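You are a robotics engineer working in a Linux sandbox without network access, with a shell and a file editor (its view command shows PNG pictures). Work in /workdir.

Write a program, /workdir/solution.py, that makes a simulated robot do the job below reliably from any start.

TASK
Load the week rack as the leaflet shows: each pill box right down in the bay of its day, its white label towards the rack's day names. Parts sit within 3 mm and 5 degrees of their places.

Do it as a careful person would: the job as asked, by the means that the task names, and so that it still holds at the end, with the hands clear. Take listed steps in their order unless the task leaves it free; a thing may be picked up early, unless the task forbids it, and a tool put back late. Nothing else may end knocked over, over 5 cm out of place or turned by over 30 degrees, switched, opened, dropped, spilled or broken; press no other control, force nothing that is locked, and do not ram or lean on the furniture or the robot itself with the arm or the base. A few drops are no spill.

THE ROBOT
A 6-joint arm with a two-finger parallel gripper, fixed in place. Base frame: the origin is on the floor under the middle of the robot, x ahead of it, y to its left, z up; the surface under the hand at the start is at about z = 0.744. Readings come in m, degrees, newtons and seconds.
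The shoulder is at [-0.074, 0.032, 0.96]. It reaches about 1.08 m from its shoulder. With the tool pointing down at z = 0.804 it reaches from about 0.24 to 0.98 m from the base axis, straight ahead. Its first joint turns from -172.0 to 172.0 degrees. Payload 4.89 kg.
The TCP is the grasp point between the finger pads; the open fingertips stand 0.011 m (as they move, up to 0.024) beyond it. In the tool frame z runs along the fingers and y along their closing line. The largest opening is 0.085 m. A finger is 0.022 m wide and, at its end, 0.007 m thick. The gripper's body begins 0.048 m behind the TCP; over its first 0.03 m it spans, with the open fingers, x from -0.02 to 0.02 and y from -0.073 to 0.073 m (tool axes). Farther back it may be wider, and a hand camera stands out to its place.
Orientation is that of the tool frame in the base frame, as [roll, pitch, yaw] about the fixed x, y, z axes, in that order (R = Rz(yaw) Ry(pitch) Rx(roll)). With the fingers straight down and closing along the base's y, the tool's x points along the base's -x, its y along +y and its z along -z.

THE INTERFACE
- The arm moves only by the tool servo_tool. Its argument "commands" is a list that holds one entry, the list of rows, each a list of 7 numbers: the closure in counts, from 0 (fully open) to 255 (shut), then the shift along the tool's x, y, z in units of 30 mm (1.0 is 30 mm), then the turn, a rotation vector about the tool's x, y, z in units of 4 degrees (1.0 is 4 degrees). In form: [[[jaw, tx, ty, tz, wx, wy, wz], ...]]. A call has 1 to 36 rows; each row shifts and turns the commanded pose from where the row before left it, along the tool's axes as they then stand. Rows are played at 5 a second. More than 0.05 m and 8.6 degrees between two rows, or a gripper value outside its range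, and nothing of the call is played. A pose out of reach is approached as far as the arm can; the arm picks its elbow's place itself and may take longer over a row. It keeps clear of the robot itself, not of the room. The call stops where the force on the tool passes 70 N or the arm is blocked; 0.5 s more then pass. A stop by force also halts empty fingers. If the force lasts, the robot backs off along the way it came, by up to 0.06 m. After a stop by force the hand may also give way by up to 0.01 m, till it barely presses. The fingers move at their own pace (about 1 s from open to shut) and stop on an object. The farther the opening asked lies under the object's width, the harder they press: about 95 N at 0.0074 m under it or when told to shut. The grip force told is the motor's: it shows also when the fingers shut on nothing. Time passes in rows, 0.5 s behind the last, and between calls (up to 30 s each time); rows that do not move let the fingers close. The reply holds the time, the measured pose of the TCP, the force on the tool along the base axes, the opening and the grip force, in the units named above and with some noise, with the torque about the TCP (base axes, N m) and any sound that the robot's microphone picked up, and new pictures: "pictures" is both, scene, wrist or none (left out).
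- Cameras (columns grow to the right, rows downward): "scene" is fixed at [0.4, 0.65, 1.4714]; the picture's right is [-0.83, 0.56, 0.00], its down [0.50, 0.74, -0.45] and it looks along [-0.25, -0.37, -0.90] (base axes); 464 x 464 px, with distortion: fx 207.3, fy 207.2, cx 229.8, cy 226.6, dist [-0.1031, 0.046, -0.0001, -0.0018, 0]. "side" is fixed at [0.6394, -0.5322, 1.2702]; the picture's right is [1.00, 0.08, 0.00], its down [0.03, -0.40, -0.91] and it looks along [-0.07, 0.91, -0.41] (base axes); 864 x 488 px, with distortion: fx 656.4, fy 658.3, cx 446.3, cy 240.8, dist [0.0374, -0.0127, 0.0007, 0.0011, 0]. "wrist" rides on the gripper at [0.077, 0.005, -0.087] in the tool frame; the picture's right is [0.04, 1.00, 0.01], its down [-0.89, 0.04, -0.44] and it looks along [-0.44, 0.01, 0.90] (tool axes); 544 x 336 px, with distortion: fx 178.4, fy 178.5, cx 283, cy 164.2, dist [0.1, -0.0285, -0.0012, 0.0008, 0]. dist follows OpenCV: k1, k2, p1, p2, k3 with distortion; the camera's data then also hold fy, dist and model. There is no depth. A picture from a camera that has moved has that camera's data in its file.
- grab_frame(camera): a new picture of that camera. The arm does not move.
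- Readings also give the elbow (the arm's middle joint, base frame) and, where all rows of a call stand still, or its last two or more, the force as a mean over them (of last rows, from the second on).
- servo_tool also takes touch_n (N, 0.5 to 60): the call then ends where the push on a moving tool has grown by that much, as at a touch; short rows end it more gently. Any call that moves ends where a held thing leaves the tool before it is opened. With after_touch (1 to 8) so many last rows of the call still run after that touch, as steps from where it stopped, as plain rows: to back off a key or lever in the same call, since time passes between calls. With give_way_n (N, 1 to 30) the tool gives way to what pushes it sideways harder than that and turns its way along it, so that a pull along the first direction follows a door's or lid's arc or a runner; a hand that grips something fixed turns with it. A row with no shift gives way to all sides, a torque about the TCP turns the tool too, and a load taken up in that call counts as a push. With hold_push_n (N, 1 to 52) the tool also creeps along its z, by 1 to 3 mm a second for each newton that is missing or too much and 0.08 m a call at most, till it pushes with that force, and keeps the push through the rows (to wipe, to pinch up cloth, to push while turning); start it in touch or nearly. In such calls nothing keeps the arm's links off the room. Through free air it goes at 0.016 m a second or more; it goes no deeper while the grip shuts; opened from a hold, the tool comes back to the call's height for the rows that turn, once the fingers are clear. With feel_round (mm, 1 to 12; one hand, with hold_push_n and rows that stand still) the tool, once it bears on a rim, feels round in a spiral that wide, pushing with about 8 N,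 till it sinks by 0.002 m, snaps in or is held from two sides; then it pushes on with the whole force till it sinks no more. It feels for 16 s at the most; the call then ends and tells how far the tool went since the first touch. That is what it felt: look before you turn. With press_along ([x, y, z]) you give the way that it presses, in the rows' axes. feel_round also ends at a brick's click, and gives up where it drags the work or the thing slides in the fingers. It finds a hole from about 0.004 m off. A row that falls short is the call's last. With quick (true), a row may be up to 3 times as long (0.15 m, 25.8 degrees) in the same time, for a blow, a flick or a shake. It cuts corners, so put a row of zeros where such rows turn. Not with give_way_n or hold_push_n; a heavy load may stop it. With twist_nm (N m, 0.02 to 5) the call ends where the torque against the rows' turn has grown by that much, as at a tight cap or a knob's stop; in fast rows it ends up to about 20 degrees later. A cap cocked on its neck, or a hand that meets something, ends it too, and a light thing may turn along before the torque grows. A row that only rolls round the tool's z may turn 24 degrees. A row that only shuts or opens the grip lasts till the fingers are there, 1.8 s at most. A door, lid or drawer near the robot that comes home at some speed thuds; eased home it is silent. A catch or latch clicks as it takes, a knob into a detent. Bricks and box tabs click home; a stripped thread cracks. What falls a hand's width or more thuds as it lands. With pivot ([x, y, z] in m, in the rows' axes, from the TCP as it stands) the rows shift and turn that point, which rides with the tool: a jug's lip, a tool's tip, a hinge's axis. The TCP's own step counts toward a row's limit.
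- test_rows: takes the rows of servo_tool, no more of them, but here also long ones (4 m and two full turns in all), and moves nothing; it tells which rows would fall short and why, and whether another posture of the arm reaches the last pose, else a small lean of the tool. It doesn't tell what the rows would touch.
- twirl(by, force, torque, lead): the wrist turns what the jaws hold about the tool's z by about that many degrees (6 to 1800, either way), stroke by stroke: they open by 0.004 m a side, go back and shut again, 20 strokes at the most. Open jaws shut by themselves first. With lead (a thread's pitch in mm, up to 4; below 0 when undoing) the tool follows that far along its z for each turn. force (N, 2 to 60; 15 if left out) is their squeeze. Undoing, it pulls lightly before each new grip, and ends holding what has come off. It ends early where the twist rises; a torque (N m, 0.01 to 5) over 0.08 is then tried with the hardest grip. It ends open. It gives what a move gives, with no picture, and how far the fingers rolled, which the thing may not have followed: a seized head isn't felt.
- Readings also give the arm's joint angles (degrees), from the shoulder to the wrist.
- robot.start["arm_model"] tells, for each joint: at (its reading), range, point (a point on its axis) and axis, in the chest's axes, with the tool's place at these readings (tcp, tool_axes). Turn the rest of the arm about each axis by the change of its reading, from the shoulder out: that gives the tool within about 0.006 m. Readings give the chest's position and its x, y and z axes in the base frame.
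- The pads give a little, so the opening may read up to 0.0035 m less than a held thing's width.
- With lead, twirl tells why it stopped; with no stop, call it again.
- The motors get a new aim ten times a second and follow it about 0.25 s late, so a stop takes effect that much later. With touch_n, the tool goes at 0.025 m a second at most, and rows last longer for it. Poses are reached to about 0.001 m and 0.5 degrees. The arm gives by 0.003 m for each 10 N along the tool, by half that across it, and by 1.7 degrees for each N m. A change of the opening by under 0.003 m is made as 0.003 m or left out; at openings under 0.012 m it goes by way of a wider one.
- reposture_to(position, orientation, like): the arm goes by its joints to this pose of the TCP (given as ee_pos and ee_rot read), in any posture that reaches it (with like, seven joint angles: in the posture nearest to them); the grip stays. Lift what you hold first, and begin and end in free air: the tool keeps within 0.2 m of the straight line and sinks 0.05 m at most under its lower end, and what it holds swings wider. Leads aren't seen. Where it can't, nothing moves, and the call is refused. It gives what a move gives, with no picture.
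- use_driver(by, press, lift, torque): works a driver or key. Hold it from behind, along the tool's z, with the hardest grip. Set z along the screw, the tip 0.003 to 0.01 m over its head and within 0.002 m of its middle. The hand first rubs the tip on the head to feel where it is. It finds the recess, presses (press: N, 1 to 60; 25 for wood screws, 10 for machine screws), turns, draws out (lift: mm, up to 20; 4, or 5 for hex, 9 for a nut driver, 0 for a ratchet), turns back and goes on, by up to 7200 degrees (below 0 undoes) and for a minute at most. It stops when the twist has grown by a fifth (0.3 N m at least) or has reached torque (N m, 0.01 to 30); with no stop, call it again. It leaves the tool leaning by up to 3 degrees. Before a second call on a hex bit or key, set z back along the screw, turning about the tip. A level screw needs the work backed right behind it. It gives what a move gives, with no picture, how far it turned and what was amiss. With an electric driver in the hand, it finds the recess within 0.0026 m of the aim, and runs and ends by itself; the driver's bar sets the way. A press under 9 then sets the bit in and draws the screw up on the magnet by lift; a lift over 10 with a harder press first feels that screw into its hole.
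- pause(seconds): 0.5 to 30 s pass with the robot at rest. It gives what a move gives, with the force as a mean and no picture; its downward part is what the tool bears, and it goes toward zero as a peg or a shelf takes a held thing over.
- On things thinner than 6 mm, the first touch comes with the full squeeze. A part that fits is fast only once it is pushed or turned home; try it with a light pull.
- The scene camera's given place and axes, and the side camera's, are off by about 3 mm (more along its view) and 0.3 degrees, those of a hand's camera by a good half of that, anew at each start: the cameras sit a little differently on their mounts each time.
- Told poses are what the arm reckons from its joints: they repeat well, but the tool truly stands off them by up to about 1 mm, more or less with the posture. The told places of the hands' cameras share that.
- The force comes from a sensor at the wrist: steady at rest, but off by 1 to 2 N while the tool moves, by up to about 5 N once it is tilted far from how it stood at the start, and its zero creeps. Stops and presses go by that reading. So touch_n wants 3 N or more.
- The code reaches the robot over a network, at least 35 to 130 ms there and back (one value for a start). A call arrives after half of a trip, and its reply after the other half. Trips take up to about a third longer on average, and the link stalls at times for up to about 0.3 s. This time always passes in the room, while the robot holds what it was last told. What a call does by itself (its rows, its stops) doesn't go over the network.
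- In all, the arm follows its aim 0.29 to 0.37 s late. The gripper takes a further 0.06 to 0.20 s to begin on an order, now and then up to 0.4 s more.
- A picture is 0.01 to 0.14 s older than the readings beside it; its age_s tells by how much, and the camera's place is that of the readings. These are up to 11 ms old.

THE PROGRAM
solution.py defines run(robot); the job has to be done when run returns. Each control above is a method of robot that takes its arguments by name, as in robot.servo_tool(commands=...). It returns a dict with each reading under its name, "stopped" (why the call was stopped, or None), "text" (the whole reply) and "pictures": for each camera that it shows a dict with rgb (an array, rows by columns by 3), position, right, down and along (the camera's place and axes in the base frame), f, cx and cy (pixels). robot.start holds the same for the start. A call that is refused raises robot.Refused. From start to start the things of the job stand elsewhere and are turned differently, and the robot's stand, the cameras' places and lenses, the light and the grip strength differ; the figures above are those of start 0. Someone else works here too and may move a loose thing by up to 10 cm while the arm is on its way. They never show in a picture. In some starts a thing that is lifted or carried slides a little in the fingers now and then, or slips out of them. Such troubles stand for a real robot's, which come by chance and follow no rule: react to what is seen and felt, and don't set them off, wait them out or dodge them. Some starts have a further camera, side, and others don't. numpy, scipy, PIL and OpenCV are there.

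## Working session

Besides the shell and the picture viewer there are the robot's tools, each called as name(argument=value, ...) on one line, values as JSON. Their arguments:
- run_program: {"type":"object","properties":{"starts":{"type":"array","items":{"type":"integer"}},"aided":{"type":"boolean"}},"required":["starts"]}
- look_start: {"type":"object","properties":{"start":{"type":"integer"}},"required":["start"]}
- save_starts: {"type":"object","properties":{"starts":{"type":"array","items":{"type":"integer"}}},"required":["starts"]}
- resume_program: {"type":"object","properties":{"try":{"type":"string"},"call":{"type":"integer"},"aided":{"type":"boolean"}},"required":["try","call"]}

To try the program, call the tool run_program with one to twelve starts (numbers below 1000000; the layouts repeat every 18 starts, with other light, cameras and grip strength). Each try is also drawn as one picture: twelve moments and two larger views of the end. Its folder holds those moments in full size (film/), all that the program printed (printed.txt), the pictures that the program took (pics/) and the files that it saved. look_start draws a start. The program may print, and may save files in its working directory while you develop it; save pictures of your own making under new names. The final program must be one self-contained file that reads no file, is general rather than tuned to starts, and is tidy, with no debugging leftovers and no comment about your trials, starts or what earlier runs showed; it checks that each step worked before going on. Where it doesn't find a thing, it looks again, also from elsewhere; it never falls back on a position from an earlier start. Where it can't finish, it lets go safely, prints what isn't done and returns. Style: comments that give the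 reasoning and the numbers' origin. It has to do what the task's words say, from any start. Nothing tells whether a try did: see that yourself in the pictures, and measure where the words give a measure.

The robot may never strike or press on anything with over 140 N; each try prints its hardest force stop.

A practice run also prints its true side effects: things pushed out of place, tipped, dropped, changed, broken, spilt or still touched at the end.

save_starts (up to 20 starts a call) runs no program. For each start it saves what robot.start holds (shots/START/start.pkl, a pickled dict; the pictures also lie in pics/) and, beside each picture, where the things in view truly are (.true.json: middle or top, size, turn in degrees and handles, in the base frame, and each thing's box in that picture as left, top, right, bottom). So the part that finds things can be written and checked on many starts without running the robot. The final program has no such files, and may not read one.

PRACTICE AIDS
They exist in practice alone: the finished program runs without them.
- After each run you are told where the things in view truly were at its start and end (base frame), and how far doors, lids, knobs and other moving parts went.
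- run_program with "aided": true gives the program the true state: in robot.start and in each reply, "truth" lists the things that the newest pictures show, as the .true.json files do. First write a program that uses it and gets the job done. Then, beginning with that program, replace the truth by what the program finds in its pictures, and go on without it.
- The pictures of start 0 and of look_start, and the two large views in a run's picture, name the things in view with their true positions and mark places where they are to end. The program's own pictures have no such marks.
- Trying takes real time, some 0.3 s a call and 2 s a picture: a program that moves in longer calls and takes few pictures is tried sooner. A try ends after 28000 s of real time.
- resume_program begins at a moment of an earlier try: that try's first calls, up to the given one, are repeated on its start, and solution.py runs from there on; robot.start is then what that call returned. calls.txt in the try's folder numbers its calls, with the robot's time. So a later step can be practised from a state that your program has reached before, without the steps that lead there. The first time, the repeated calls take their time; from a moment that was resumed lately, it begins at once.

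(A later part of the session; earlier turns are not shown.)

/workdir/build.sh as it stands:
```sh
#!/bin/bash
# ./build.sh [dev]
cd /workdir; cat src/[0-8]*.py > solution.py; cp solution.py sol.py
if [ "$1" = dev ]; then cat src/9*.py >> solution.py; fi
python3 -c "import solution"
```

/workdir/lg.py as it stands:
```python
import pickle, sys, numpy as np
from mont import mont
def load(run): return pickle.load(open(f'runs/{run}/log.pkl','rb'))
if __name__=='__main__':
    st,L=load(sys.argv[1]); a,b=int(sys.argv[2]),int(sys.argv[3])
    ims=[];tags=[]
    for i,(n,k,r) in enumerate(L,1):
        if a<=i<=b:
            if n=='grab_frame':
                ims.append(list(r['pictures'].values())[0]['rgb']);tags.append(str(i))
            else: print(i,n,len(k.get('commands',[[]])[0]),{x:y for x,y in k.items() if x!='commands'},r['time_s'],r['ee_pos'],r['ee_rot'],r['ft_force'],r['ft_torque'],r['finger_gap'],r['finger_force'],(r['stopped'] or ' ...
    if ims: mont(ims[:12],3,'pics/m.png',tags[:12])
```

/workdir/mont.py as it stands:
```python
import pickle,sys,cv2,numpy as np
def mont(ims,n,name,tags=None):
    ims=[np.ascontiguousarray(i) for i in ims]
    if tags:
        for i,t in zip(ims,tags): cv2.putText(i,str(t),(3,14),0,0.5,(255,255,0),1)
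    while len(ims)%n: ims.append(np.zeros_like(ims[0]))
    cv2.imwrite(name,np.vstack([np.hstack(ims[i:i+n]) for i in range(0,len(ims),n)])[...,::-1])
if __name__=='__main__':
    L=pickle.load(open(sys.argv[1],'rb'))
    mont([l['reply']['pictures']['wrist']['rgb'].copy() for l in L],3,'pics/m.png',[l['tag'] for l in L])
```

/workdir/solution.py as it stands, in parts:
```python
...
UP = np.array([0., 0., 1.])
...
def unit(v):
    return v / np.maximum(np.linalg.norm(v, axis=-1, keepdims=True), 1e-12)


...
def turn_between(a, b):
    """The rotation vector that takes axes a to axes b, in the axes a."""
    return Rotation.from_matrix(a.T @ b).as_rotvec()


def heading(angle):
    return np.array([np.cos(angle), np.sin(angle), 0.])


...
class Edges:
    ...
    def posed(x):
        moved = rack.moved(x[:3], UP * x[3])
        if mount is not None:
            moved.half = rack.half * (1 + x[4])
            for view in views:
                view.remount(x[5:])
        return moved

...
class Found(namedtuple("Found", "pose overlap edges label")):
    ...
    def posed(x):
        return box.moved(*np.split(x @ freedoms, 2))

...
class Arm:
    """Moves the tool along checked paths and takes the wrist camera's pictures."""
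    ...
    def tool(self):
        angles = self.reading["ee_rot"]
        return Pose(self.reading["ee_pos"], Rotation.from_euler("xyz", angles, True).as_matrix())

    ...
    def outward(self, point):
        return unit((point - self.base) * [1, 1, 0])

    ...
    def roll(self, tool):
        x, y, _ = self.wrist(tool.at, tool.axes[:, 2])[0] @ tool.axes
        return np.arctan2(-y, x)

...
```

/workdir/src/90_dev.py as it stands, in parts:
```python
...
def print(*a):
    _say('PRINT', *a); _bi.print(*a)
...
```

View /workdir/pics/m.png

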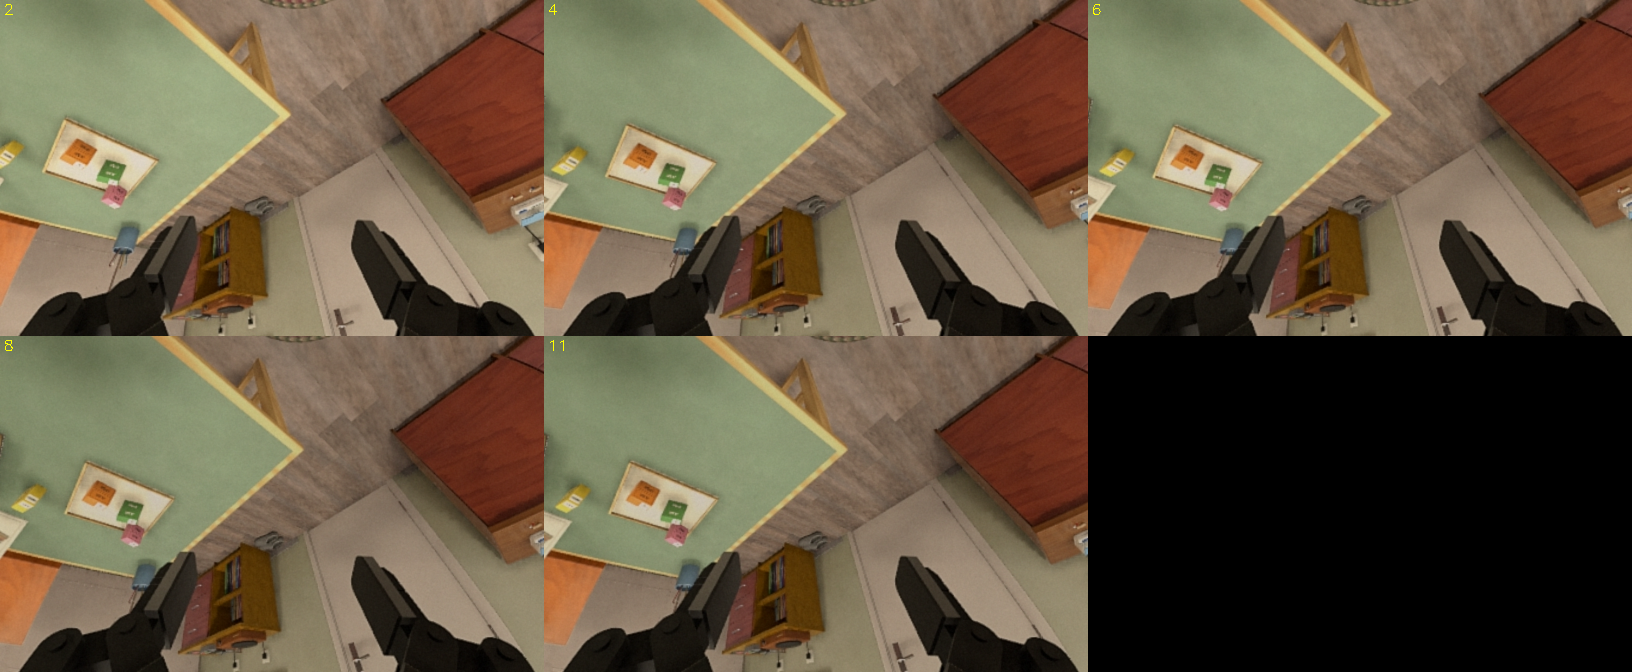

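```bash
cd /workdir && python3 -c "
from lg import load
st,L=load('010_start7')
print(st['text'][:1500])
for i in (0,2,4,9): print('-----',i); print(L[i][2]['text']); print({k:v for k,v in L[i][2].items() if k not in('text','pictures')})
"; ls runs/ | grep start7; ls runs/010_start7 runs/010_start7/film
```

```text
time_s: 0.0
ee_pos: [-0.1536, 0.4965, 1.0082]
ee_rot: [-179.9, -0.1, -180.0]
ft_force: [0.0, 0.0, 0.0]
ft_torque: [0.0, 0.0, 0.0]
finger_gap: 0.0853
finger_force: 0.1
joint angles: [98.9, 7.4, 0.0, 102.2, 109.4, 89.9, 98.8]
elbow: [0.0451, 0.053, 1.3811]
chest position: [-0.0, -0.0001, 0.9601]
chest axes: [[1.0, -0.0002, 0.0], [0.0002, 1.0, 0.0], [0.0, 0.0, 1.0]]
----- 0
time_s: 5.0
ee_pos: [-0.1535, 0.4965, 1.1238]
ee_rot: [172.7, 23.0, -84.8]
ft_force: [0.0, 0.5, 0.0]
mean force: [-0.11, 0.43, 0.26]
ft_torque: [-0.07, 0.02, -0.01]
finger_gap: 0.0853
finger_force: 0.0
joint angles: [95.6, -7.5, 0.0, 108.7, 124.2, 82.8, 0.3]
elbow: [0.0578, -0.056, 1.381]
joints allow a turn about the tool's z of: [170.0, -170.0]
chest position: [-0.0, -0.0001, 0.9601]
chest axes: [[1.0, 0.0, 0.0], [0.0, 1.0, 0.0], [0.0, 0.0, 1.0]]
{'stopped': None, 'time_s': 5.0, 'ee_pos': [-0.1535, 0.4965, 1.1238], 'ee_rot': [172.7, 23.0, -84.8], 'ft_force': [0.0, 0.5, 0.0], 'mean force': [-0.11, 0.43, 0.26], 'ft_torque': [-0.07, 0.02, -0.01], 'finger_gap': 0.0853, 'finger_force': 0.0, 'joint angles': [95.6, -7.5, 0.0, 108.7, 124.2, 82.8, 0.3], 'elbow': [0.0578, -0.056, 1.381], "joints allow a turn about the tool's z of": [170.0, -170.0], 'chest position': [-0.0, -0.0001, 0.9601], 'chest axes': [[1.0, 0.0, 0.0], [0.0, 1.0, 0.0], [0.0, 0.0, 1.0]], 'truth': [{'name': 'week rack', 'centre': [0.44, 0.716, 0.748], 'size': [0.218, 0.094, 0.03], 'yaw': -128.0, 'tilt': 0, 'foot_top_z': [0.733, 0.763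]}, {'name': 'monday pill box', 'centre': [0.875, 0.486, 0.761], 'size': [0.024, 0.046, 0.056], 'yaw': 44.0, 'tilt': 0, 'foot_top_z': [0.733, 0.789]}, {'name': 'tuesday pill box', 'centre': [0.203, 0.797, 0.766], 'size': [0.024, 0.046, 0.056], 'yaw': -139.0, 'tilt': 0, 'foot_top_z': [0.738, 0.793]}, {'name': 'wednesday pill box', 'centre': [0.363, 0.813, 0.761], 'size': [0.024, 0.046, 0.056], 'yaw': -58.0, 'tilt': 0, 'foot_top_z': [0.733, 0.789]}, {'name': 'thursday pill box', 'centre': [0.156, 0.86, 0.766], 'size': [0.024, 0.046, 0.056], 'yaw': -115.0, 'tilt': 0, 'foot_top_z': [0.738, 0.793]}, {'name': 'friday pill box', 'centre': [0.692, 0.537, 0.766], 'size': [0.024, 0.046, 0.056], 'yaw': -101.0, 'tilt': 0, 'foot_top_z': [0.738, 0.793]}, {'name': 'saturday pill box', 'centre': [0.671, 0.436, 0.766], 'size': [0.024, 0.046, 0.056], 'yaw': 8.0, 'tilt': 0, 'foot_top_z': [0.738, 0.793]}, {'name': 'sunday pill box', 'centre': [0.179, 0.961, 0.766], 'size': [0.024, 0.046, 0.056], 'yaw': -151.0, 'tilt': 0, 'foot_top_z': [0.738, 0.793]}]}
----- 2
time_s: 6.4
ee_pos: [-0.1308, 0.4965, 1.1239]
ee_rot: [172.6, 23.0, -86.8]
ft_force: [-0.4, 0.5, 0.5]
ft_torque: [-0.11, -0.04, -0.02]
finger_gap: 0.0853
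finger_force: 0.1
joint angles: [92.9, -8.8, 0.0, 109.8, 123.9, 82.5, -0.3]
elbow: [0.0559, -0.0661, 1.3801]
out of reach, approached as far as the arm can: row 2 (row 2: the arm would meet the robot's body; short by 0.015 m and 2.0 degrees)
joints allow a turn about the tool's z of: [170.0, -170.0]
chest position: [-0.0, -0.0001, 0.9601]
chest axes: [[1.0, 0.0, 0.0], [0.0, 1.0, 0.0], [0.0, 0.0, 1.0]]
{'stopped': None, 'time_s': 6.4, 'ee_pos': [-0.1308, 0.4965, 1.1239], 'ee_rot': [172.6, 23.0, -86.8], 'ft_force': [-0.4, 0.5, 0.5], 'ft_torque': [-0.11, -0.04, -0.02], 'finger_gap': 0.0853, 'finger_force': 0.1, 'joint angles': [92.9, -8.8, 0.0, 109.8, 123.9, 82.5, -0.3], 'elbow': [0.0559, -0.0661, 1.3801], 'out of reach, approached as far as the arm can': "row 2 (row 2: the arm would meet the robot's body; short by 0.015 m and 2.0 degrees)", "joints allow a turn about the tool's z of": [170.0, -170.0], 'chest position': [-0.0, -0.0001, 0.9601], 'chest axes': [[1.0, 0.0, 0.0], [0.0, 1.0, 0.0], [0.0, 0.0, 1.0]], 'truth': [{'name': 'week rack', 'centre': [0.44, 0.716, 0.748], 'size': [0.218, 0.094, 0.03], 'yaw': -128.0, 'tilt': 0, 'foot_top_z': [0.733, 0.763]}, {'name': 'monday pill box', 'centre': [0.875, 0.486, 0.761], 'size': [0.024, 0.046, 0.056], 'yaw': 44.0, 'tilt': 0, 'foot_top_z': [0.733, 0.789]}, {'name': 'tuesday pill box', 'centre': [0.203, 0.797, 0.766], 'size': [0.024, 0.046, 0.056], 'yaw': -139.0, 'tilt': 0, 'foot_top_z': [0.738, 0.793]}, {'name': 'wednesday pill box', 'centre': [0.363, 0.813, 0.761], 'size': [0.024, 0.046, 0.056], 'yaw': -58.0, 'tilt': 0, 'foot_top_z': [0.733, 0.789]}, {'name': 'thursday pill box', 'centre': [0.156, 0.86, 0.766], 'size': [0.024, 0.046, 0.056], 'yaw': -115.0, 'tilt': 0, 'foot_top_z': [0.738, 0.793]}, {'name': 'friday pill box', 'centre':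 [0.692, 0.537, 0.766], 'size': [0.024, 0.046, 0.056], 'yaw': -101.0, 'tilt': 0, 'foot_top_z': [0.738, 0.793]}, {'name': 'saturday pill box', 'centre': [0.671, 0.436, 0.766], 'size': [0.024, 0.046, 0.056], 'yaw': 8.0, 'tilt': 0, 'foot_top_z': [0.738, 0.793]}, {'name': 'sunday pill box', 'centre': [0.179, 0.961, 0.766], 'size': [0.024, 0.046, 0.056], 'yaw': -151.0, 'tilt': 0, 'foot_top_z': [0.738, 0.793]}]}
----- 4
time_s: 7.8
ee_pos: [-0.1299, 0.4957, 1.1236]
ee_rot: [172.7, 23.0, -87.3]
ft_force: [0.0, 0.4, 0.4]
ft_torque: [-0.09, 0.01, -0.01]
finger_gap: 0.0853
finger_force: 0.0
joint angles: [92.9, -9.0, 0.0, 109.9, 123.9, 82.8, 0.2]
elbow: [0.0559, -0.0661, 1.3801]
out of reach, approached as far as the arm can: row 2 (row 2: the arm would meet the robot's body; short by 0.036 m and 4.0 degrees)
joints allow a turn about the tool's z of: [170.0, -170.0]
chest position: [-0.0, -0.0001, 0.9601]
chest axes: [[1.0, 0.0, 0.0], [0.0, 1.0, 0.0], [0.0, 0.0, 1.0]]
{'stopped': None, 'time_s': 7.8, 'ee_pos': [-0.1299, 0.4957, 1.1236], 'ee_rot': [172.7, 23.0, -87.3], 'ft_force': [0.0, 0.4, 0.4], 'ft_torque': [-0.09, 0.01, -0.01], 'finger_gap': 0.0853, 'finger_force': 0.0, 'joint angles': [92.9, -9.0, 0.0, 109.9, 123.9, 82.8, 0.2], 'elbow': [0.0559, -0.0661, 1.3801], 'out of reach, approached as far as the arm can': "row 2 (row 2: the arm would meet the robot's body; short by 0.036 m and 4.0 degrees)", "joints allow a turn about the tool's z of": [170.0, -170.0], 'chest position': [-0.0, -0.0001, 0.9601], 'chest axes': [[1.0, 0.0, 0.0], [0.0, 1.0, 0.0], [0.0, 0.0, 1.0]], 'truth': [{'name': 'week rack', 'centre': [0.44, 0.716, 0.748], 'size': [0.218, 0.094, 0.03], 'yaw': -128.0, 'tilt': 0, 'foot_top_z': [0.733, 0.763]}, {'name': 'monday pill box', 'centre': [0.875, 0.486, 0.761],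 'size': [0.024, 0.046, 0.056], 'yaw': 44.0, 'tilt': 0, 'foot_top_z': [0.733, 0.789]}, {'name': 'tuesday pill box', 'centre': [0.203, 0.797, 0.766], 'size': [0.024, 0.046, 0.056], 'yaw': -139.0, 'tilt': 0, 'foot_top_z': [0.738, 0.793]}, {'name': 'wednesday pill box', 'centre': [0.363, 0.813, 0.761], 'size': [0.024, 0.046, 0.056], 'yaw': -58.0, 'tilt': 0, 'foot_top_z': [0.733, 0.789]}, {'name': 'thursday pill box', 'centre': [0.156, 0.86, 0.766], 'size': [0.024, 0.046, 0.056], 'yaw': -115.0, 'tilt': 0, 'foot_top_z': [0.738, 0.793]}, {'name': 'friday pill box', 'centre': [0.692, 0.537, 0.766], 'size': [0.024, 0.046, 0.056], 'yaw': -101.0, 'tilt': 0, 'foot_top_z': [0.738, 0.793]}, {'name': 'saturday pill box', 'centre': [0.671, 0.436, 0.766], 'size': [0.024, 0.046, 0.056], 'yaw': 8.0, 'tilt': 0, 'foot_top_z': [0.738, 0.793]}, {'name': 'sunday pill box', 'centre': [0.179, 0.961, 0.766], 'size': [0.024, 0.046, 0.056], 'yaw': -151.0, 'tilt': 0, 'foot_top_z': [0.738, 0.793]}]}
----- 9
time_s: 11.4
ee_pos: [-0.1299, 0.4957, 1.1235]
ee_rot: [172.7, 23.0, -87.3]
ft_force: [0.3, 0.6, 0.6]
ft_torque: [-0.12, 0.04, 0.01]
finger_gap: 0.0853
finger_force: 0.1
joint angles: [92.9, -9.0, 0.0, 109.9, 123.9, 82.8, 0.2]
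elbow: [0.0559, -0.0661, 1.3801]
out of reach, approached as far as the arm can: row 1 (row 1: the arm would meet the robot's body; short by 0.019 m and 7.0 degrees)
joints allow a turn about the tool's z of: [170.0, -170.0]
chest position: [-0.0, -0.0001, 0.9601]
chest axes: [[1.0, 0.0, 0.0], [0.0, 1.0, 0.0], [0.0, 0.0, 1.0]]
{'stopped': None, 'time_s': 11.4, 'ee_pos': [-0.1299, 0.4957, 1.1235], 'ee_rot': [172.7, 23.0, -87.3], 'ft_force': [0.3, 0.6, 0.6], 'ft_torque': [-0.12, 0.04, 0.01], 'finger_gap': 0.0853, 'finger_force': 0.1, 'joint angles': [92.9, -9.0, 0.0, 109.9, 123.9, 82.8, 0.2], 'elbow': [0.0559, -0.0661, 1.3801], 'out of reach, approached as far as the arm can': "row 1 (row 1: the arm would meet the robot's body; short by 0.019 m and 7.0 degrees)", "joints allow a turn about the tool's z of": [170.0, -170.0], 'chest position': [-0.0, -0.0001, 0.9601], 'chest axes': [[1.0, 0.0, 0.0], [0.0, 1.0, 0.0], [0.0, 0.0, 1.0]], 'truth': [{'name': 'week rack', 'centre': [0.44, 0.716, 0.748], 'size': [0.218, 0.094, 0.03], 'yaw': -128.0, 'tilt': 0, 'foot_top_z': [0.733, 0.763]}, {'name': 'monday pill box', 'centre': [0.875, 0.486, 0.761], 'size': [0.024, 0.046, 0.056], 'yaw': 44.0, 'tilt': 0, 'foot_top_z': [0.733, 0.789]}, {'name': 'tuesday pill box', 'centre': [0.203, 0.797, 0.766], 'size': [0.024, 0.046, 0.056], 'yaw': -139.0, 'tilt': 0, 'foot_top_z': [0.738, 0.793]}, {'name': 'wednesday pill box', 'centre': [0.363, 0.813, 0.761], 'size': [0.024, 0.046, 0.056], 'yaw': -58.0, 'tilt': 0, 'foot_top_z': [0.733, 0.789]}, {'name': 'thursday pill box', 'centre': [0.156, 0.86, 0.766], 'size': [0.024, 0.046, 0.056], 'yaw': -115.0, 'tilt': 0, 'foot_top_z': [0.738, 0.793]}, {'name': 'friday pill box', 'centre': [0.692, 0.537, 0.766], 'size': [0.024, 0.046, 0.056], 'yaw': -101.0, 'tilt':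 0, 'foot_top_z': [0.738, 0.793]}, {'name': 'saturday pill box', 'centre': [0.671, 0.436, 0.766], 'size': [0.024, 0.046, 0.056], 'yaw': 8.0, 'tilt': 0, 'foot_top_z': [0.738, 0.793]}, {'name': 'sunday pill box', 'centre': [0.179, 0.961, 0.766], 'size': [0.024, 0.046, 0.056], 'yaw': -151.0, 'tilt': 0, 'foot_top_z': [0.738, 0.793]}]}
006_start7
010_start7
runs/010_start7:
calls.txt
dev.txt
film
film.png
log.pkl
pics
printed.txt
solution.py

runs/010_start7/film:
00_0s.png
01_0s.png
02_5s.png
03_5s.png
04_5s.png
05_5s.png
06_11s.png
07_11s.png
08_11s.png
09_11s.png
10_11s.png
11_11s.png
```

```bash
cd /workdir && python3 - <<'E'
import glob,pickle,collections,numpy as np
keys=collections.Counter()
for f in sorted(glob.glob('runs/0[01]*_start*/log.pkl')):
    try: st,L=pickle.load(open(f,'rb'))
    except Exception as e: continue
    if not isinstance(L,list) or not L or not isinstance(L[0],tuple): continue
    mn=None
    for i,(n,k,r) in enumerate(L,1):
        for key in r: keys[key]+=1
        for key in r:
            if 'reach' in key: print(f,i,r['ee_pos'],r['joint angles'],r[key][:140])
        if 'joint angles' in r and n=='servo_tool':
            j=r['joint angles']
            if mn is None or j[1]<mn[1]: mn=j
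    print(f,'start',st['ee_pos'],st['joint angles'][:2],'min j2',mn[:2])
print(keys)
E
```

```text
runs/007_start0/log.pkl start [0.0515, 0.5444, 1.0121] [76.7, 7.7] min j2 [73.2, -7.6]
runs/007_start13/log.pkl 33 [0.5368, 0.7574, 0.8102] [49.6, 73.6, 0.0, 19.7, 90.3, 91.6, -24.5] row 5 (row 5: joint 3 at its end (1 is at the shoulder); short by 0.0 m and 0.0 degrees)
runs/007_start13/log.pkl 34 [0.5361, 0.7588, 0.8114] [49.9, 77.6, 0.0, 11.1, 84.0, 92.3, -24.3] row 5 (row 5: joint 3 at its end (1 is at the shoulder); short by 0.006 m and 1.0 degrees)
runs/007_start13/log.pkl 154 [0.2907, 0.3396, 1.1235] [32.0, -25.4, 0.0, 118.4, 110.2, 82.5, -0.1] row 9 (row 9: the arm would meet the robot's body; short by 0.037 m and 5.0 degrees)
runs/007_start13/log.pkl 190 [0.2912, 0.3389, 1.1243] [31.8, -25.7, 0.0, 118.6, 110.6, 82.5, 0.2] row 9 (row 9: the arm would meet the robot's body; short by 0.037 m and 5.0 degrees)
runs/007_start13/log.pkl 223 [0.2907, 0.3397, 1.123] [31.9, -25.5, 0.0, 118.6, 110.5, 82.3, 0.0] row 9 (row 9: the arm would meet the robot's body; short by 0.037 m and 5.0 degrees)
runs/007_start13/log.pkl 250 [0.292, 0.3393, 1.1238] [32.0, -25.4, 0.0, 118.4, 110.4, 82.7, 0.3] row 9 (row 9: the arm would meet the robot's body; short by 0.037 m and 5.0 degrees)
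runs/007_start13/log.pkl start [0.2624, 0.5903, 0.9989] [58.7, 18.8] min j2 [31.8, -25.7]
runs/008_start1/log.pkl start [0.3492, 0.4466, 1.0917] [42.5, 3.6] min j2 [39.4, -7.7]
runs/008_start13/log.pkl start [0.2624, 0.5903, 0.9989] [58.7, 18.8] min j2 [39.7, -7.7]
runs/008_start4/log.pkl start [0.1941, 0.5339, 1.0834] [61.9, 6.2] min j2 [58.3, -7.6]
runs/009_start1/log.pkl start [0.3492, 0.4466, 1.0917] [42.5, 3.6] min j2 [39.4, -7.7]
runs/009_start2/log.pkl start [0.4288, 0.4549, 1.0332] [37.7, 12.3] min j2 [33.1, -7.7]
runs/009_start3/log.pkl start [0.5108, 0.2151, 0.9971] [9.9, 2.3] min j2 [24.1, -7.7]
runs/009_start6/log.pkl start [0.231, 0.3691, 1.0025] [45.9, -11.5] min j2 [30.0, -7.7]
runs/010_start10/log.pkl start [-0.1419, 0.6025, 1.0118] [96.4, 19.8] min j2 [45.8, -7.7]
runs/010_start11/log.pkl start [0.2136, 0.5229, 1.0237] [59.4, 7.3] min j2 [56.0, -7.7]
runs/010_start12/log.pkl start [-0.0119, 0.5623, 1.0695] [83.6, 8.8] min j2 [79.5, -7.8]
runs/010_start14/log.pkl start [0.3101, 0.3294, 1.0925] [33.9, -13.5] min j2 [35.0, -7.7]
runs/010_start15/log.pkl start [0.018, 0.4332, 1.005] [77.6, -7.3] min j2 [77.7, -7.7]
runs/010_start16/log.pkl start [0.2293, 0.5836, 1.0552] [61.1, 14.7] min j2 [56.2, -7.7]
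runs/010_start17/log.pkl start [0.4515, 0.2762, 1.0533] [19.0, -2.9] min j2 [17.6, -7.7]
runs/010_start2/log.pkl start [0.4288, 0.4549, 1.0332] [37.7, 12.3] min j2 [33.3, -7.6]
runs/010_start5/log.pkl start [0.4292, 0.2143, 1.0705] [11.8, -11.1] min j2 [12.4, -7.6]
runs/010_start7/log.pkl 3 [-0.1308, 0.4965, 1.1239] [92.9, -8.8, 0.0, 109.8, 123.9, 82.5, -0.3] row 2 (row 2: the arm would meet the robot's body; short by 0.015 m and 2.0 degrees)
runs/010_start7/log.pkl 5 [-0.1299, 0.4957, 1.1236] [92.9, -9.0, 0.0, 109.9, 123.9, 82.8, 0.2] row 2 (row 2: the arm would meet the robot's body; short by 0.036 m and 4.0 degrees)
runs/010_start7/log.pkl 7 [-0.13, 0.4957, 1.1235] [92.9, -9.0, 0.0, 109.9, 123.9, 82.8, 0.2] row 2 (row 2: the arm would meet the robot's body; short by 0.038 m and 3.0 degrees)
runs/010_start7/log.pkl 9 [-0.13, 0.4957, 1.1235] [92.9, -9.0, 0.0, 109.9, 123.9, 82.8, 0.2] row 2 (row 2: the arm would meet the robot's body; short by 0.037 m and 2.0 degrees)
runs/010_start7/log.pkl 10 [-0.1299, 0.4957, 1.1235] [92.9, -9.0, 0.0, 109.9, 123.9, 82.8, 0.2] row 1 (row 1: the arm would meet the robot's body; short by 0.019 m and 7.0 degrees)
runs/010_start7/log.pkl start [-0.1536, 0.4965, 1.0082] [98.9, 7.4] min j2 [92.9, -9.0]
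runs/010_start8/log.pkl start [0.2004, 0.3961, 1.0488] [51.9, -11.4] min j2 [52.8, -7.7]
runs/010_start9/log.pkl start [0.6291, -0.0845, 1.0422] [-21.9, 10.7] min j2 [-71.2, -7.8]
Counter({'stopped': 5378, 'text': 5378, 'truth': 5378, 'pictures': 5378, 'time_s': 4039, 'ee_pos': 4039, 'ee_rot': 4039, 'ft_force': 4039, 'ft_torque': 4039, 'finger_gap': 4039, 'finger_force': 4039, 'joint angles': 4039, 'elbow': 4039, "joints allow a turn about the tool's z of": 4039, 'chest position': 4039, 'chest axes': 4039, 'mean force': 2126, 'taken': 1339, 'stopped in row 12': 57, 'stopped in row 11': 26, 'stopped in row 9': 19, 'stopped in row 10': 16, 'the tool went since the first touch': 16, 'stopped in row 5': 15, 'stopped in row 6': 14, 'stopped in row 20': 12, 'out of reach, approached as far as the arm can': 11, 'stopped in row 7': 11, 'stopped in row 16': 9, 'stopped in row 24': 9, 'stopped in row 17': 9, 'stopped in row 25': 8, 'stopped in row 4': 6, 'stopped in row 8': 4, 'stopped in row 15': 4, 'stopped in row 23': 3, 'stopped in row 3': 2, 'stopped in row 26': 1, 'stopped in row 14': 1, 'stopped in row 18': 1, 'stopped in row 22': 1})
```

View /workdir/runs/010_start7/film.png

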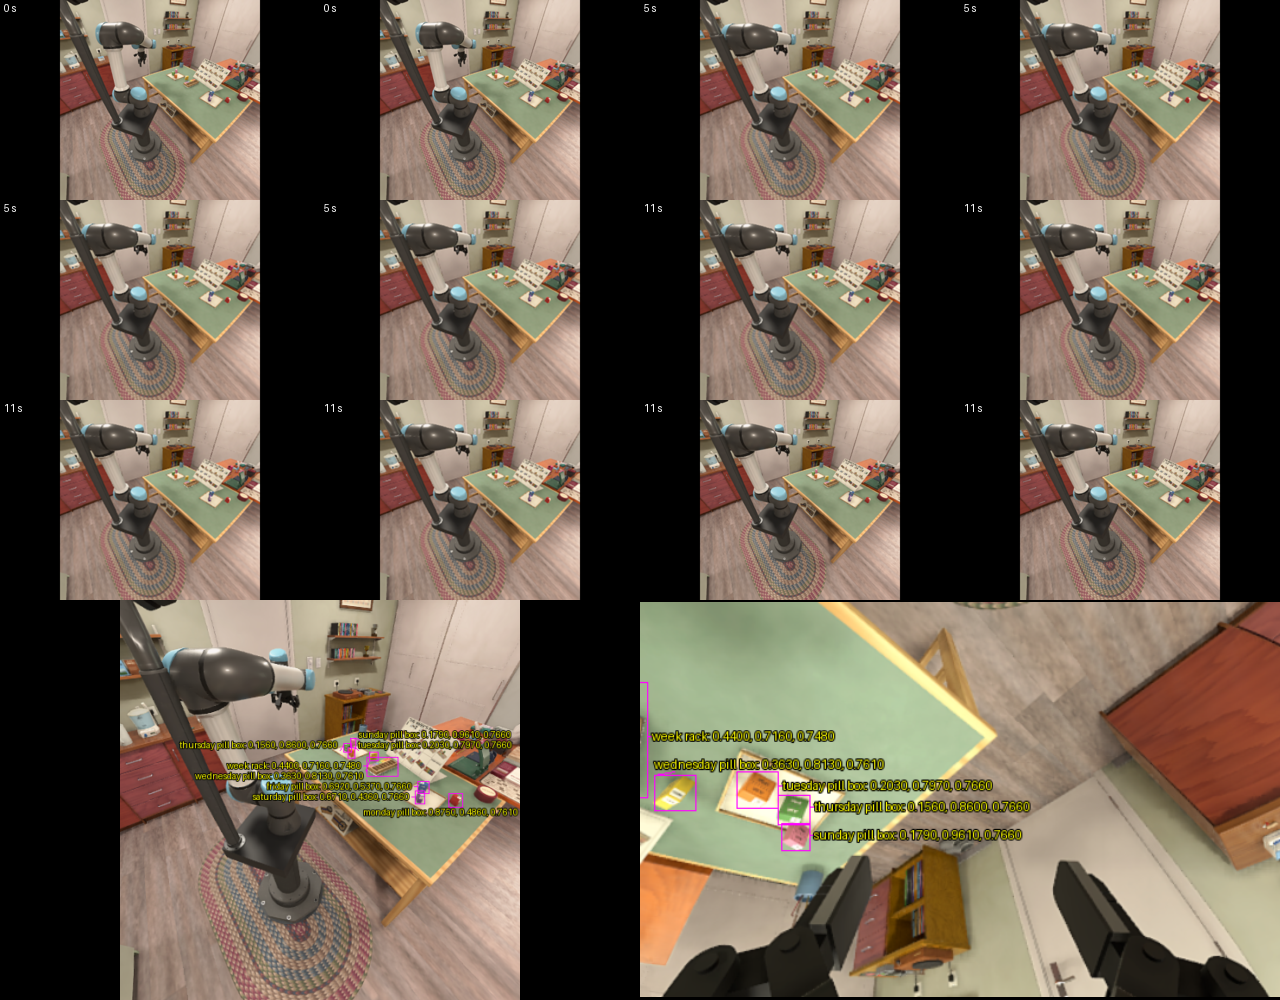

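```bash
cd /workdir && python3 - <<'E'
import glob,pickle,numpy as np
np.set_printoptions(precision=3,suppress=True)
for s in sorted(int(p.split('/')[1]) for p in glob.glob('shots/*/start.pkl')):
    st=pickle.load(open(f'shots/{s}/start.pkl','rb'))
    print(s,s%18,{k:np.array(v['position']) for k,v in st['pictures'].items() if k!='wrist'},st['joint angles'][:2])
st=pickle.load(open(f'shots/7/start.pkl','rb'))
for k,v in st['arm_model'].items(): print(k,np.array(v) if not isinstance(v,str) else v)
E
```

```text
0 0 {'scene': array([0.4  , 0.65 , 1.471]), 'side': array([ 0.639, -0.532,  1.27 ])} [76.7, 7.7]
1 1 {'scene': array([ 0.05 , -0.65 ,  1.472]), 'side': array([-0.236,  0.886,  1.224])} [42.5, 3.6]
2 2 {'scene': array([0.4  , 0.65 , 1.306]), 'side': array([-0.334,  0.582,  1.178])} [37.7, 12.3]
3 3 {'scene': array([0.4  , 0.65 , 1.308]), 'side': array([0.045, 1.141, 1.112])} [9.9, 2.3]
4 4 {'scene': array([ 0.4  , -0.65 ,  1.312]), 'side': array([ 0.959, -0.023,  1.286])} [61.9, 6.2]
5 5 {'scene': array([0.05 , 0.65 , 1.457]), 'side': array([-0.303,  0.954,  1.197])} [11.8, -11.1]
6 6 {'scene': array([ 0.05 , -0.5  ,  1.299]), 'side': array([ 0.836, -0.369,  1.081])} [45.9, -11.5]
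7 7 {'scene': array([ 0.4  , -0.5  ,  1.458]), 'side': array([-0.542,  0.79 ,  1.183])} [98.9, 7.4]
8 8 {'scene': array([ 0.05 , -0.65 ,  1.456]), 'side': array([-0.465,  0.793,  1.109])} [51.9, -11.4]
9 9 {'scene': array([ 0.22 , -0.5  ,  1.315]), 'side': array([-0.472,  1.252,  1.227])} [-21.9, 10.7]
10 10 {'scene': array([ 0.22 , -0.65 ,  1.469]), 'side': array([-0.376,  1.009,  1.33 ])} [96.4, 19.8]
11 11 {'scene': array([ 0.05 , -0.5  ,  1.315]), 'side': array([ 0.86 , -0.669,  1.325])} [59.4, 7.3]
12 12 {'scene': array([ 0.05 , -0.5  ,  1.306]), 'side': array([ 0.557, -0.465,  1.112])} [83.6, 8.8]
13 13 {'scene': array([ 0.05 , -0.5  ,  1.316]), 'side': array([ 0.846, -0.073,  1.218])} [58.7, 18.8]
14 14 {'scene': array([ 0.4  , -0.65 ,  1.315]), 'side': array([-0.438,  0.328,  1.107])} [33.9, -13.5]
15 15 {'scene': array([0.4  , 0.5  , 1.473]), 'side': array([ 0.938, -0.609,  1.244])} [77.6, -7.3]
16 16 {'scene': array([ 0.05 , -0.5  ,  1.467]), 'side': array([ 0.942, -0.071,  1.086])} [61.1, 14.7]
17 17 {'scene': array([ 0.22 , -0.65 ,  1.466]), 'side': array([1.035, 0.067, 1.074])} [19.0, -2.9]
18 0 {'scene': array([0.4  , 0.65 , 1.471]), 'side': array([ 0.998, -0.437,  1.196])} [75.0, 12.1]
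19 1 {'scene': array([ 0.4  , -0.65 ,  1.312]), 'side': array([-0.335,  0.845,  1.155])} [-15.5, -1.5]
20 2 {'scene': array([ 0.4  , -0.5  ,  1.466]), 'side': array([ 0.986, -0.139,  1.134])} [54.3, -0.3]
21 3 {'scene': array([ 0.05 , -0.5  ,  1.468]), 'side': array([-0.009,  1.064,  1.202])} [20.6, 2.0]
22 4 {'scene': array([ 0.4  , -0.65 ,  1.312]), 'side': array([-0.907,  0.583,  1.307])} [26.1, 9.1]
23 5 {'scene': array([0.05 , 0.65 , 1.457]), 'side': array([-0.254,  1.065,  1.17 ])} [29.0, 7.2]
24 6 {'scene': array([0.4  , 0.65 , 1.299]), 'side': array([-0.387,  0.7  ,  1.099])} [9.4, 5.1]
25 7 {'scene': array([0.4  , 0.65 , 1.458]), 'side': array([-0.366,  0.946,  1.285])} [42.7, 13.9]
26 8 {'scene': array([ 0.22 , -0.5  ,  1.296]), 'side': array([-0.394,  0.627,  1.273])} [31.9, -4.1]
27 9 {'scene': array([ 0.22 , -0.65 ,  1.315]), 'side': array([ 0.724, -0.358,  1.103])} [-6.2, -9.5]
28 10 {'scene': array([0.05 , 0.5  , 1.309]), 'side': array([-0.234,  1.027,  1.283])} [36.5, -5.2]
29 11 {'scene': array([ 0.05 , -0.5  ,  1.475]), 'side': array([ 0.919, -0.332,  1.09 ])} [65.3, 15.7]
30 12 {'scene': array([ 0.4  , -0.65 ,  1.306]), 'side': array([-0.253,  0.916,  1.245])} [56.0, 2.1]
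31 13 {'scene': array([ 0.4  , -0.65 ,  1.315]), 'side': array([-0.399,  0.825,  1.186])} [49.8, 9.2]
32 14 {'scene': array([ 0.22 , -0.65 ,  1.315]), 'side': array([ 0.89 , -0.442,  1.4  ])} [83.8, 9.9]
33 15 {'scene': array([0.22 , 0.5  , 1.473]), 'side': array([-0.345,  0.962,  1.206])} [-18.1, -8.0]
34 16 {'scene': array([ 0.05 , -0.65 ,  1.307]), 'side': array([-0.534,  0.623,  1.26 ])} [79.7, -5.1]
35 17 {'scene': array([ 0.05 , -0.5  ,  1.306]), 'side': array([0.998, 0.02 , 1.056])} [47.0, 2.3]
49 13 {'scene': array([ 0.4  , -0.65 ,  1.316]), 'side': array([-0.428,  0.699,  1.122])} [30.0, 8.3]
1003 13 {'scene': array([ 0.4  , -0.5  ,  1.476]), 'side': array([ 0.475, -0.293,  1.153])} [87.8, 10.0]
at [ 98.87   7.36   0.   102.16 109.4   89.89  98.84]
range [[-170.  170.]
 [ -95.  112.]
 [   0.    0.]
 [   2.  164.]
 [ -66.  273.]
 [-170.  170.]
 [-175.  175.]]
point [[ 0.06   0.     0.   ]
 [-0.076 -0.021  0.   ]
 [-0.076 -0.021  0.   ]
 [ 0.045  0.053  0.421]
 [-0.012  0.418  0.29 ]
 [-0.138  0.398  0.29 ]
 [-0.153  0.497  0.19 ]]
axis [[ 0.     0.     1.   ]
 [-0.988 -0.154  0.   ]
 [ 0.     0.     0.   ]
 [-0.988 -0.154  0.   ]
 [ 0.988  0.154  0.   ]
 [ 0.154 -0.988  0.002]
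 [-0.002 -0.002 -1.   ]]
slides [False False False False False False False]
tcp [-0.154  0.496  0.048]
tool_axes [[-1.    -0.001  0.002]
 [-0.001  1.    -0.002]
 [-0.002 -0.002 -1.   ]]
```

```bash
cd /workdir && python3 - <<'E'
import cv2,glob,numpy as np
from mont import mont
ims=[];tags=[]
for r in ('010_start7','010_start2','010_start5','010_start15','010_start12','010_start9'):
    f=sorted(glob.glob(f'runs/{r}/film/*.png'))[0]
    im=cv2.imread(f)[...,::-1]; print(im.shape); ims.append(im); tags.append(r)
mont(ims,3,'pics/m.png',tags)
E
```

```text
(400, 640, 3)
(400, 640, 3)
(400, 640, 3)
(400, 640, 3)
(400, 640, 3)
(400, 640, 3)
```

View /workdir/pics/m.png

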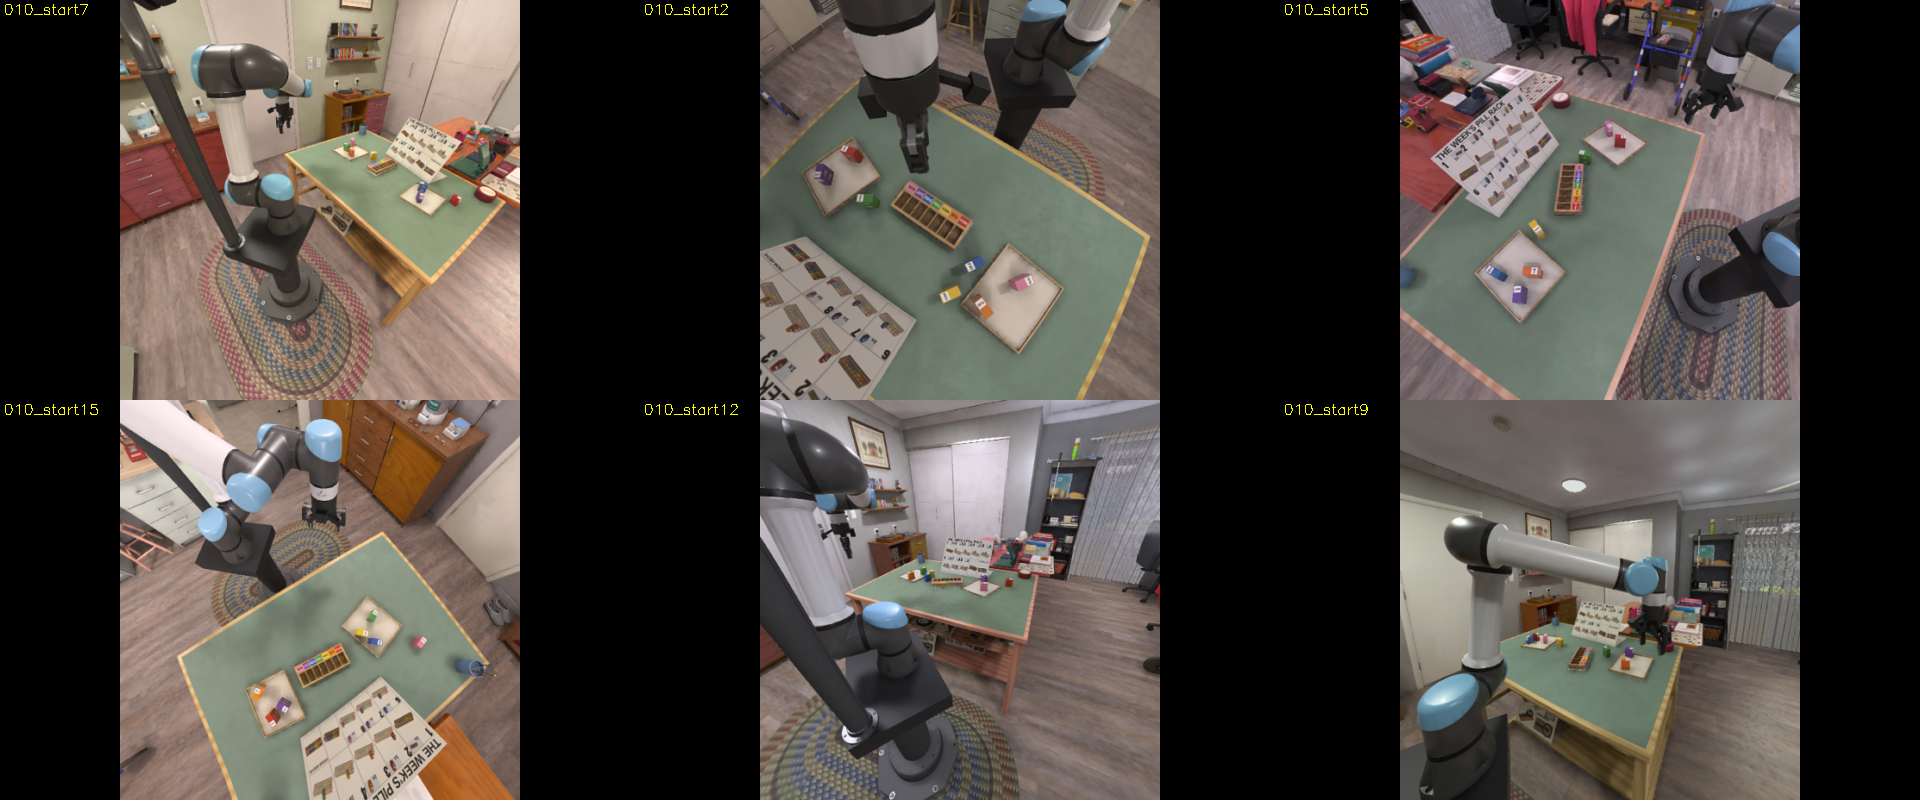

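```bash
cd /workdir && ./build.sh && cat >> solution.py <<'E'

def run(robot):
    arm = Arm(robot)
    def rows_for(poses):
        rows, start = [], arm.aim
        for end in poses:
            shift, spin = end.at - start.at, turn_between(start.axes, end.axes)
            rows.append([0., *shift @ start.axes / arm.ROW_SHIFT, *spin / arm.ROW_TURN]); start = end
        return rows
    first = True
    out=open('probe.txt','w')
    for r, z, lean in ((.54, 1.124, .45), (.6, 1.124, .45), (.66,1.124,.45), (.4, .95, 0), (.5, .95, 0), (.45,.8,0), (.6,.8,0), (.85, .8, 0)):
        line = ''
        for az in range(-90, 151, 10):
            d = heading(np.radians(az))
            p = arm.posed(arm.base * [1, 1, 0] + r * d + UP * z, unit(lean * d - UP), 0.)
            az0 = np.degrees(np.arctan2(*arm.outward(arm.tool.at)[1::-1]))
            path = []
            for t in np.linspace(0, 1, 8):
                dd = heading(np.radians(az0 + t * (az - az0)))
                path.append(arm.posed(arm.base * [1, 1, 0] + .75 * dd + UP * 1.0, -UP, arm.roll(arm.tool) * (1 - t)))
            try:
                rep = robot.test_rows(commands=[rows_for(path + [p])])
            except robot.Refused as e:
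                line += 'R'; continue
            t = rep['text']
            if first: print(t, file=out); first = False
            line += 'B' if 'body' in t else '.' if 'short by' not in t else 'x'
            if line[-1]!='.': last=t
        print(r, z, line, file=out)
    print(locals().get('last'), file=out)
    out.close()
E
```

```text
(no output)
```

run_program(starts=[7,13,15,9,2,12], aided=true)

```text
start 7: the program ran to its end; ended at 12 s after 200 calls; force stops 0; side effects: none; picture: runs/011_start7/film.png
truly, at the start (base frame, m): week rack middle [0.44, 0.716, 0.748], turned -128.0 degrees; monday pill box middle [0.875, 0.486, 0.761], turned 44.0 degrees; tuesday pill box middle [0.203, 0.797, 0.766], turned -139.0 degrees; wednesday pill box middle [0.363, 0.813, 0.761], turned -58.0 degrees; thursday pill box middle [0.156, 0.86, 0.766], turned -115.0 degrees; friday pill box middle [0.692, 0.537, 0.766], turned -101.0 degrees; saturday pill box middle [0.671, 0.436, 0.766], turned 8.0 degrees; sunday pill box middle [0.179, 0.961, 0.766], turned -151.0 degrees
truly, at the end (base frame, m): week rack middle [0.44, 0.716, 0.748], turned -128.0 degrees; monday pill box middle [0.875, 0.486, 0.761], turned 44.0 degrees; tuesday pill box middle [0.203, 0.797, 0.766], turned -139.0 degrees; wednesday pill box middle [0.363, 0.813, 0.761], turned -58.0 degrees; thursday pill box middle [0.156, 0.86, 0.766], turned -115.0 degrees; friday pill box middle [0.692, 0.537, 0.766], turned -101.0 degrees; saturday pill box middle [0.671, 0.436, 0.766], turned 8.0 degrees; sunday pill box middle [0.179, 0.961, 0.766], turned -151.0 degrees

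start 13: the program ran to its end; ended at 15 s after 200 calls; force stops 0; side effects: none; picture: runs/011_start13/film.png
truly, at the start (base frame, m): week rack middle [0.495, 0.675, 0.765], turned -107.0 degrees; monday pill box middle [0.799, 0.523, 0.784], turned -171.0 degrees; tuesday pill box middle [0.66, 0.494, 0.784], turned -80.0 degrees; wednesday pill box middle [0.417, 0.893, 0.778], turned 54.0 degrees; thursday pill box middle [0.206, 0.891, 0.784], turned 102.0 degrees; friday pill box middle [0.346, 0.818, 0.778], turned 57.0 degrees; saturday pill box middle [0.744, 0.572, 0.784], turned -161.0 degrees; sunday pill box middle [0.252, 0.995, 0.784], turned 177.0 degrees; pill box tray middle [0.244, 0.951, 0.756], turned -48.0 degrees
truly, at the end (base frame, m): week rack middle [0.495, 0.675, 0.765], turned -107.0 degrees; monday pill box middle [0.799, 0.523, 0.784], turned -171.0 degrees; tuesday pill box middle [0.66, 0.494, 0.784], turned -80.0 degrees; wednesday pill box middle [0.417, 0.893, 0.778], turned 54.0 degrees; thursday pill box middle [0.206, 0.891, 0.784], turned 102.0 degrees; friday pill box middle [0.346, 0.818, 0.778], turned 57.0 degrees; saturday pill box middle [0.744, 0.572, 0.784], turned -161.0 degrees; sunday pill box middle [0.252, 0.995, 0.784], turned 177.0 degrees; pill box tray middle [0.244, 0.951, 0.756], turned -48.0 degrees

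start 15: the program ran to its end; ended at 27 s after 200 calls; force stops 0; side effects: none; picture: runs/011_start15/film.png
truly, at the start (base frame, m): week rack middle [0.507, 0.517, 0.762], turned -53.0 degrees; monday pill box middle [0.743, 0.359, 0.781], turned 137.0 degrees; tuesday pill box middle [0.662, 0.281, 0.781], turned -95.0 degrees; wednesday pill box middle [0.346, 0.659, 0.781], turned 178.0 degrees; thursday pill box middle [0.263, 0.7, 0.781], turned -110.0 degrees; friday pill box middle [0.373, 0.724, 0.781], turned 179.0 degrees; saturday pill box middle [0.688, 0.392, 0.781], turned 163.0 degrees; sunday pill box middle [0.345, 0.925, 0.776], turned -124.0 degrees
truly, at the end (base frame, m): week rack middle [0.507, 0.517, 0.762], turned -53.0 degrees; monday pill box middle [0.743, 0.359, 0.781], turned 137.0 degrees; tuesday pill box middle [0.662, 0.281, 0.781], turned -95.0 degrees; wednesday pill box middle [0.346, 0.659, 0.781], turned 178.0 degrees; thursday pill box middle [0.263, 0.7, 0.781], turned -110.0 degrees; friday pill box middle [0.373, 0.724, 0.781], turned 179.0 degrees; saturday pill box middle [0.688, 0.392, 0.781], turned 163.0 degrees; sunday pill box middle [0.345, 0.925, 0.776], turned -124.0 degrees

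start 9: the program ran to its end; ended at 18 s after 200 calls; force stops 0; side effects: none; picture: runs/011_start9/film.png
truly, at the start (base frame, m): week rack middle [0.575, 0.443, 0.764], turned 54.0 degrees; monday pill box middle [0.371, 0.867, 0.783], turned 36.0 degrees; tuesday pill box middle [0.746, 0.221, 0.783], turned 53.0 degrees; wednesday pill box middle [0.51, 0.692, 0.777], turned -159.0 degrees; thursday pill box middle [0.732, 0.408, 0.777], turned -175.0 degrees; friday pill box middle [0.323, 0.838, 0.783], turned -60.0 degrees; saturday pill box middle [0.848, 0.321, 0.783], turned 21.0 degrees; sunday pill box middle [0.426, 0.794, 0.783], turned 162.0 degrees
truly, at the end (base frame, m): week rack middle [0.575, 0.443, 0.764], turned 54.0 degrees; monday pill box middle [0.371, 0.867, 0.783], turned 36.0 degrees; tuesday pill box middle [0.746, 0.221, 0.783], turned 53.0 degrees; wednesday pill box middle [0.51, 0.692, 0.777], turned -159.0 degrees; thursday pill box middle [0.732, 0.408, 0.777], turned -175.0 degrees; friday pill box middle [0.323, 0.838, 0.783], turned -60.0 degrees; saturday pill box middle [0.848, 0.321, 0.783], turned 21.0 degrees; sunday pill box middle [0.426, 0.794, 0.783], turned 162.0 degrees

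start 2: the program ran to its end; ended at 15 s after 200 calls; force stops 0; side effects: none; picture: runs/011_start2/film.png
truly, at the start (base frame, m): week rack middle [0.442, 0.505, 0.755], turned -40.0 degrees; monday pill box middle [0.684, 0.284, 0.774], turned 66.0 degrees; tuesday pill box middle [0.334, 0.762, 0.774], turned 30.0 degrees; wednesday pill box middle [0.41, 0.722, 0.769], turned 108.0 degrees; thursday pill box middle [0.625, 0.45, 0.769], turned 82.0 degrees; friday pill box middle [0.341, 0.657, 0.769], turned 110.0 degrees; saturday pill box middle [0.775, 0.346, 0.774], turned 172.0 degrees; sunday pill box middle [0.224, 0.717, 0.774], turned -75.0 degrees; chemist tray middle [0.737, 0.337, 0.746], turned -58.0 degrees
truly, at the end (base frame, m): week rack middle [0.442, 0.505, 0.755], turned -40.0 degrees; monday pill box middle [0.684, 0.284, 0.774], turned 66.0 degrees; tuesday pill box middle [0.334, 0.762, 0.774], turned 30.0 degrees; wednesday pill box middle [0.41, 0.722, 0.769], turned 108.0 degrees; thursday pill box middle [0.625, 0.45, 0.769], turned 82.0 degrees; friday pill box middle [0.341, 0.657, 0.769], turned 110.0 degrees; saturday pill box middle [0.775, 0.346, 0.774], turned 172.0 degrees; sunday pill box middle [0.224, 0.717, 0.774], turned -75.0 degrees; chemist tray middle [0.737, 0.337, 0.746], turned -58.0 degrees

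start 12: the program ran to its end; ended at 26 s after 200 calls; force stops 0; side effects: none; picture: runs/011_start12/film.png
truly, at the start (base frame, m): week rack middle [0.544, 0.614, 0.755], turned -26.0 degrees; monday pill box middle [0.909, 0.346, 0.769], turned 57.0 degrees; tuesday pill box middle [0.339, 0.842, 0.774], turned -76.0 degrees; wednesday pill box middle [0.49, 0.798, 0.769], turned 95.0 degrees; thursday pill box middle [0.456, 0.886, 0.774], turned 109.0 degrees; friday pill box middle [0.441, 0.747, 0.769], turned 118.0 degrees; saturday pill box middle [0.787, 0.483, 0.774], turned -173.0 degrees; sunday pill box middle [0.71, 0.379, 0.774], turned 55.0 degrees
truly, at the end (base frame, m): week rack middle [0.544, 0.614, 0.755], turned -26.0 degrees; monday pill box middle [0.909, 0.346, 0.769], turned 57.0 degrees; tuesday pill box middle [0.339, 0.842, 0.774], turned -76.0 degrees; wednesday pill box middle [0.49, 0.798, 0.769], turned 95.0 degrees; thursday pill box middle [0.456, 0.886, 0.774], turned 109.0 degrees; friday pill box middle [0.441, 0.747, 0.769], turned 118.0 degrees; saturday pill box middle [0.787, 0.483, 0.774], turned -173.0 degrees; sunday pill box middle [0.71, 0.379, 0.774], turned 55.0 degrees
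```

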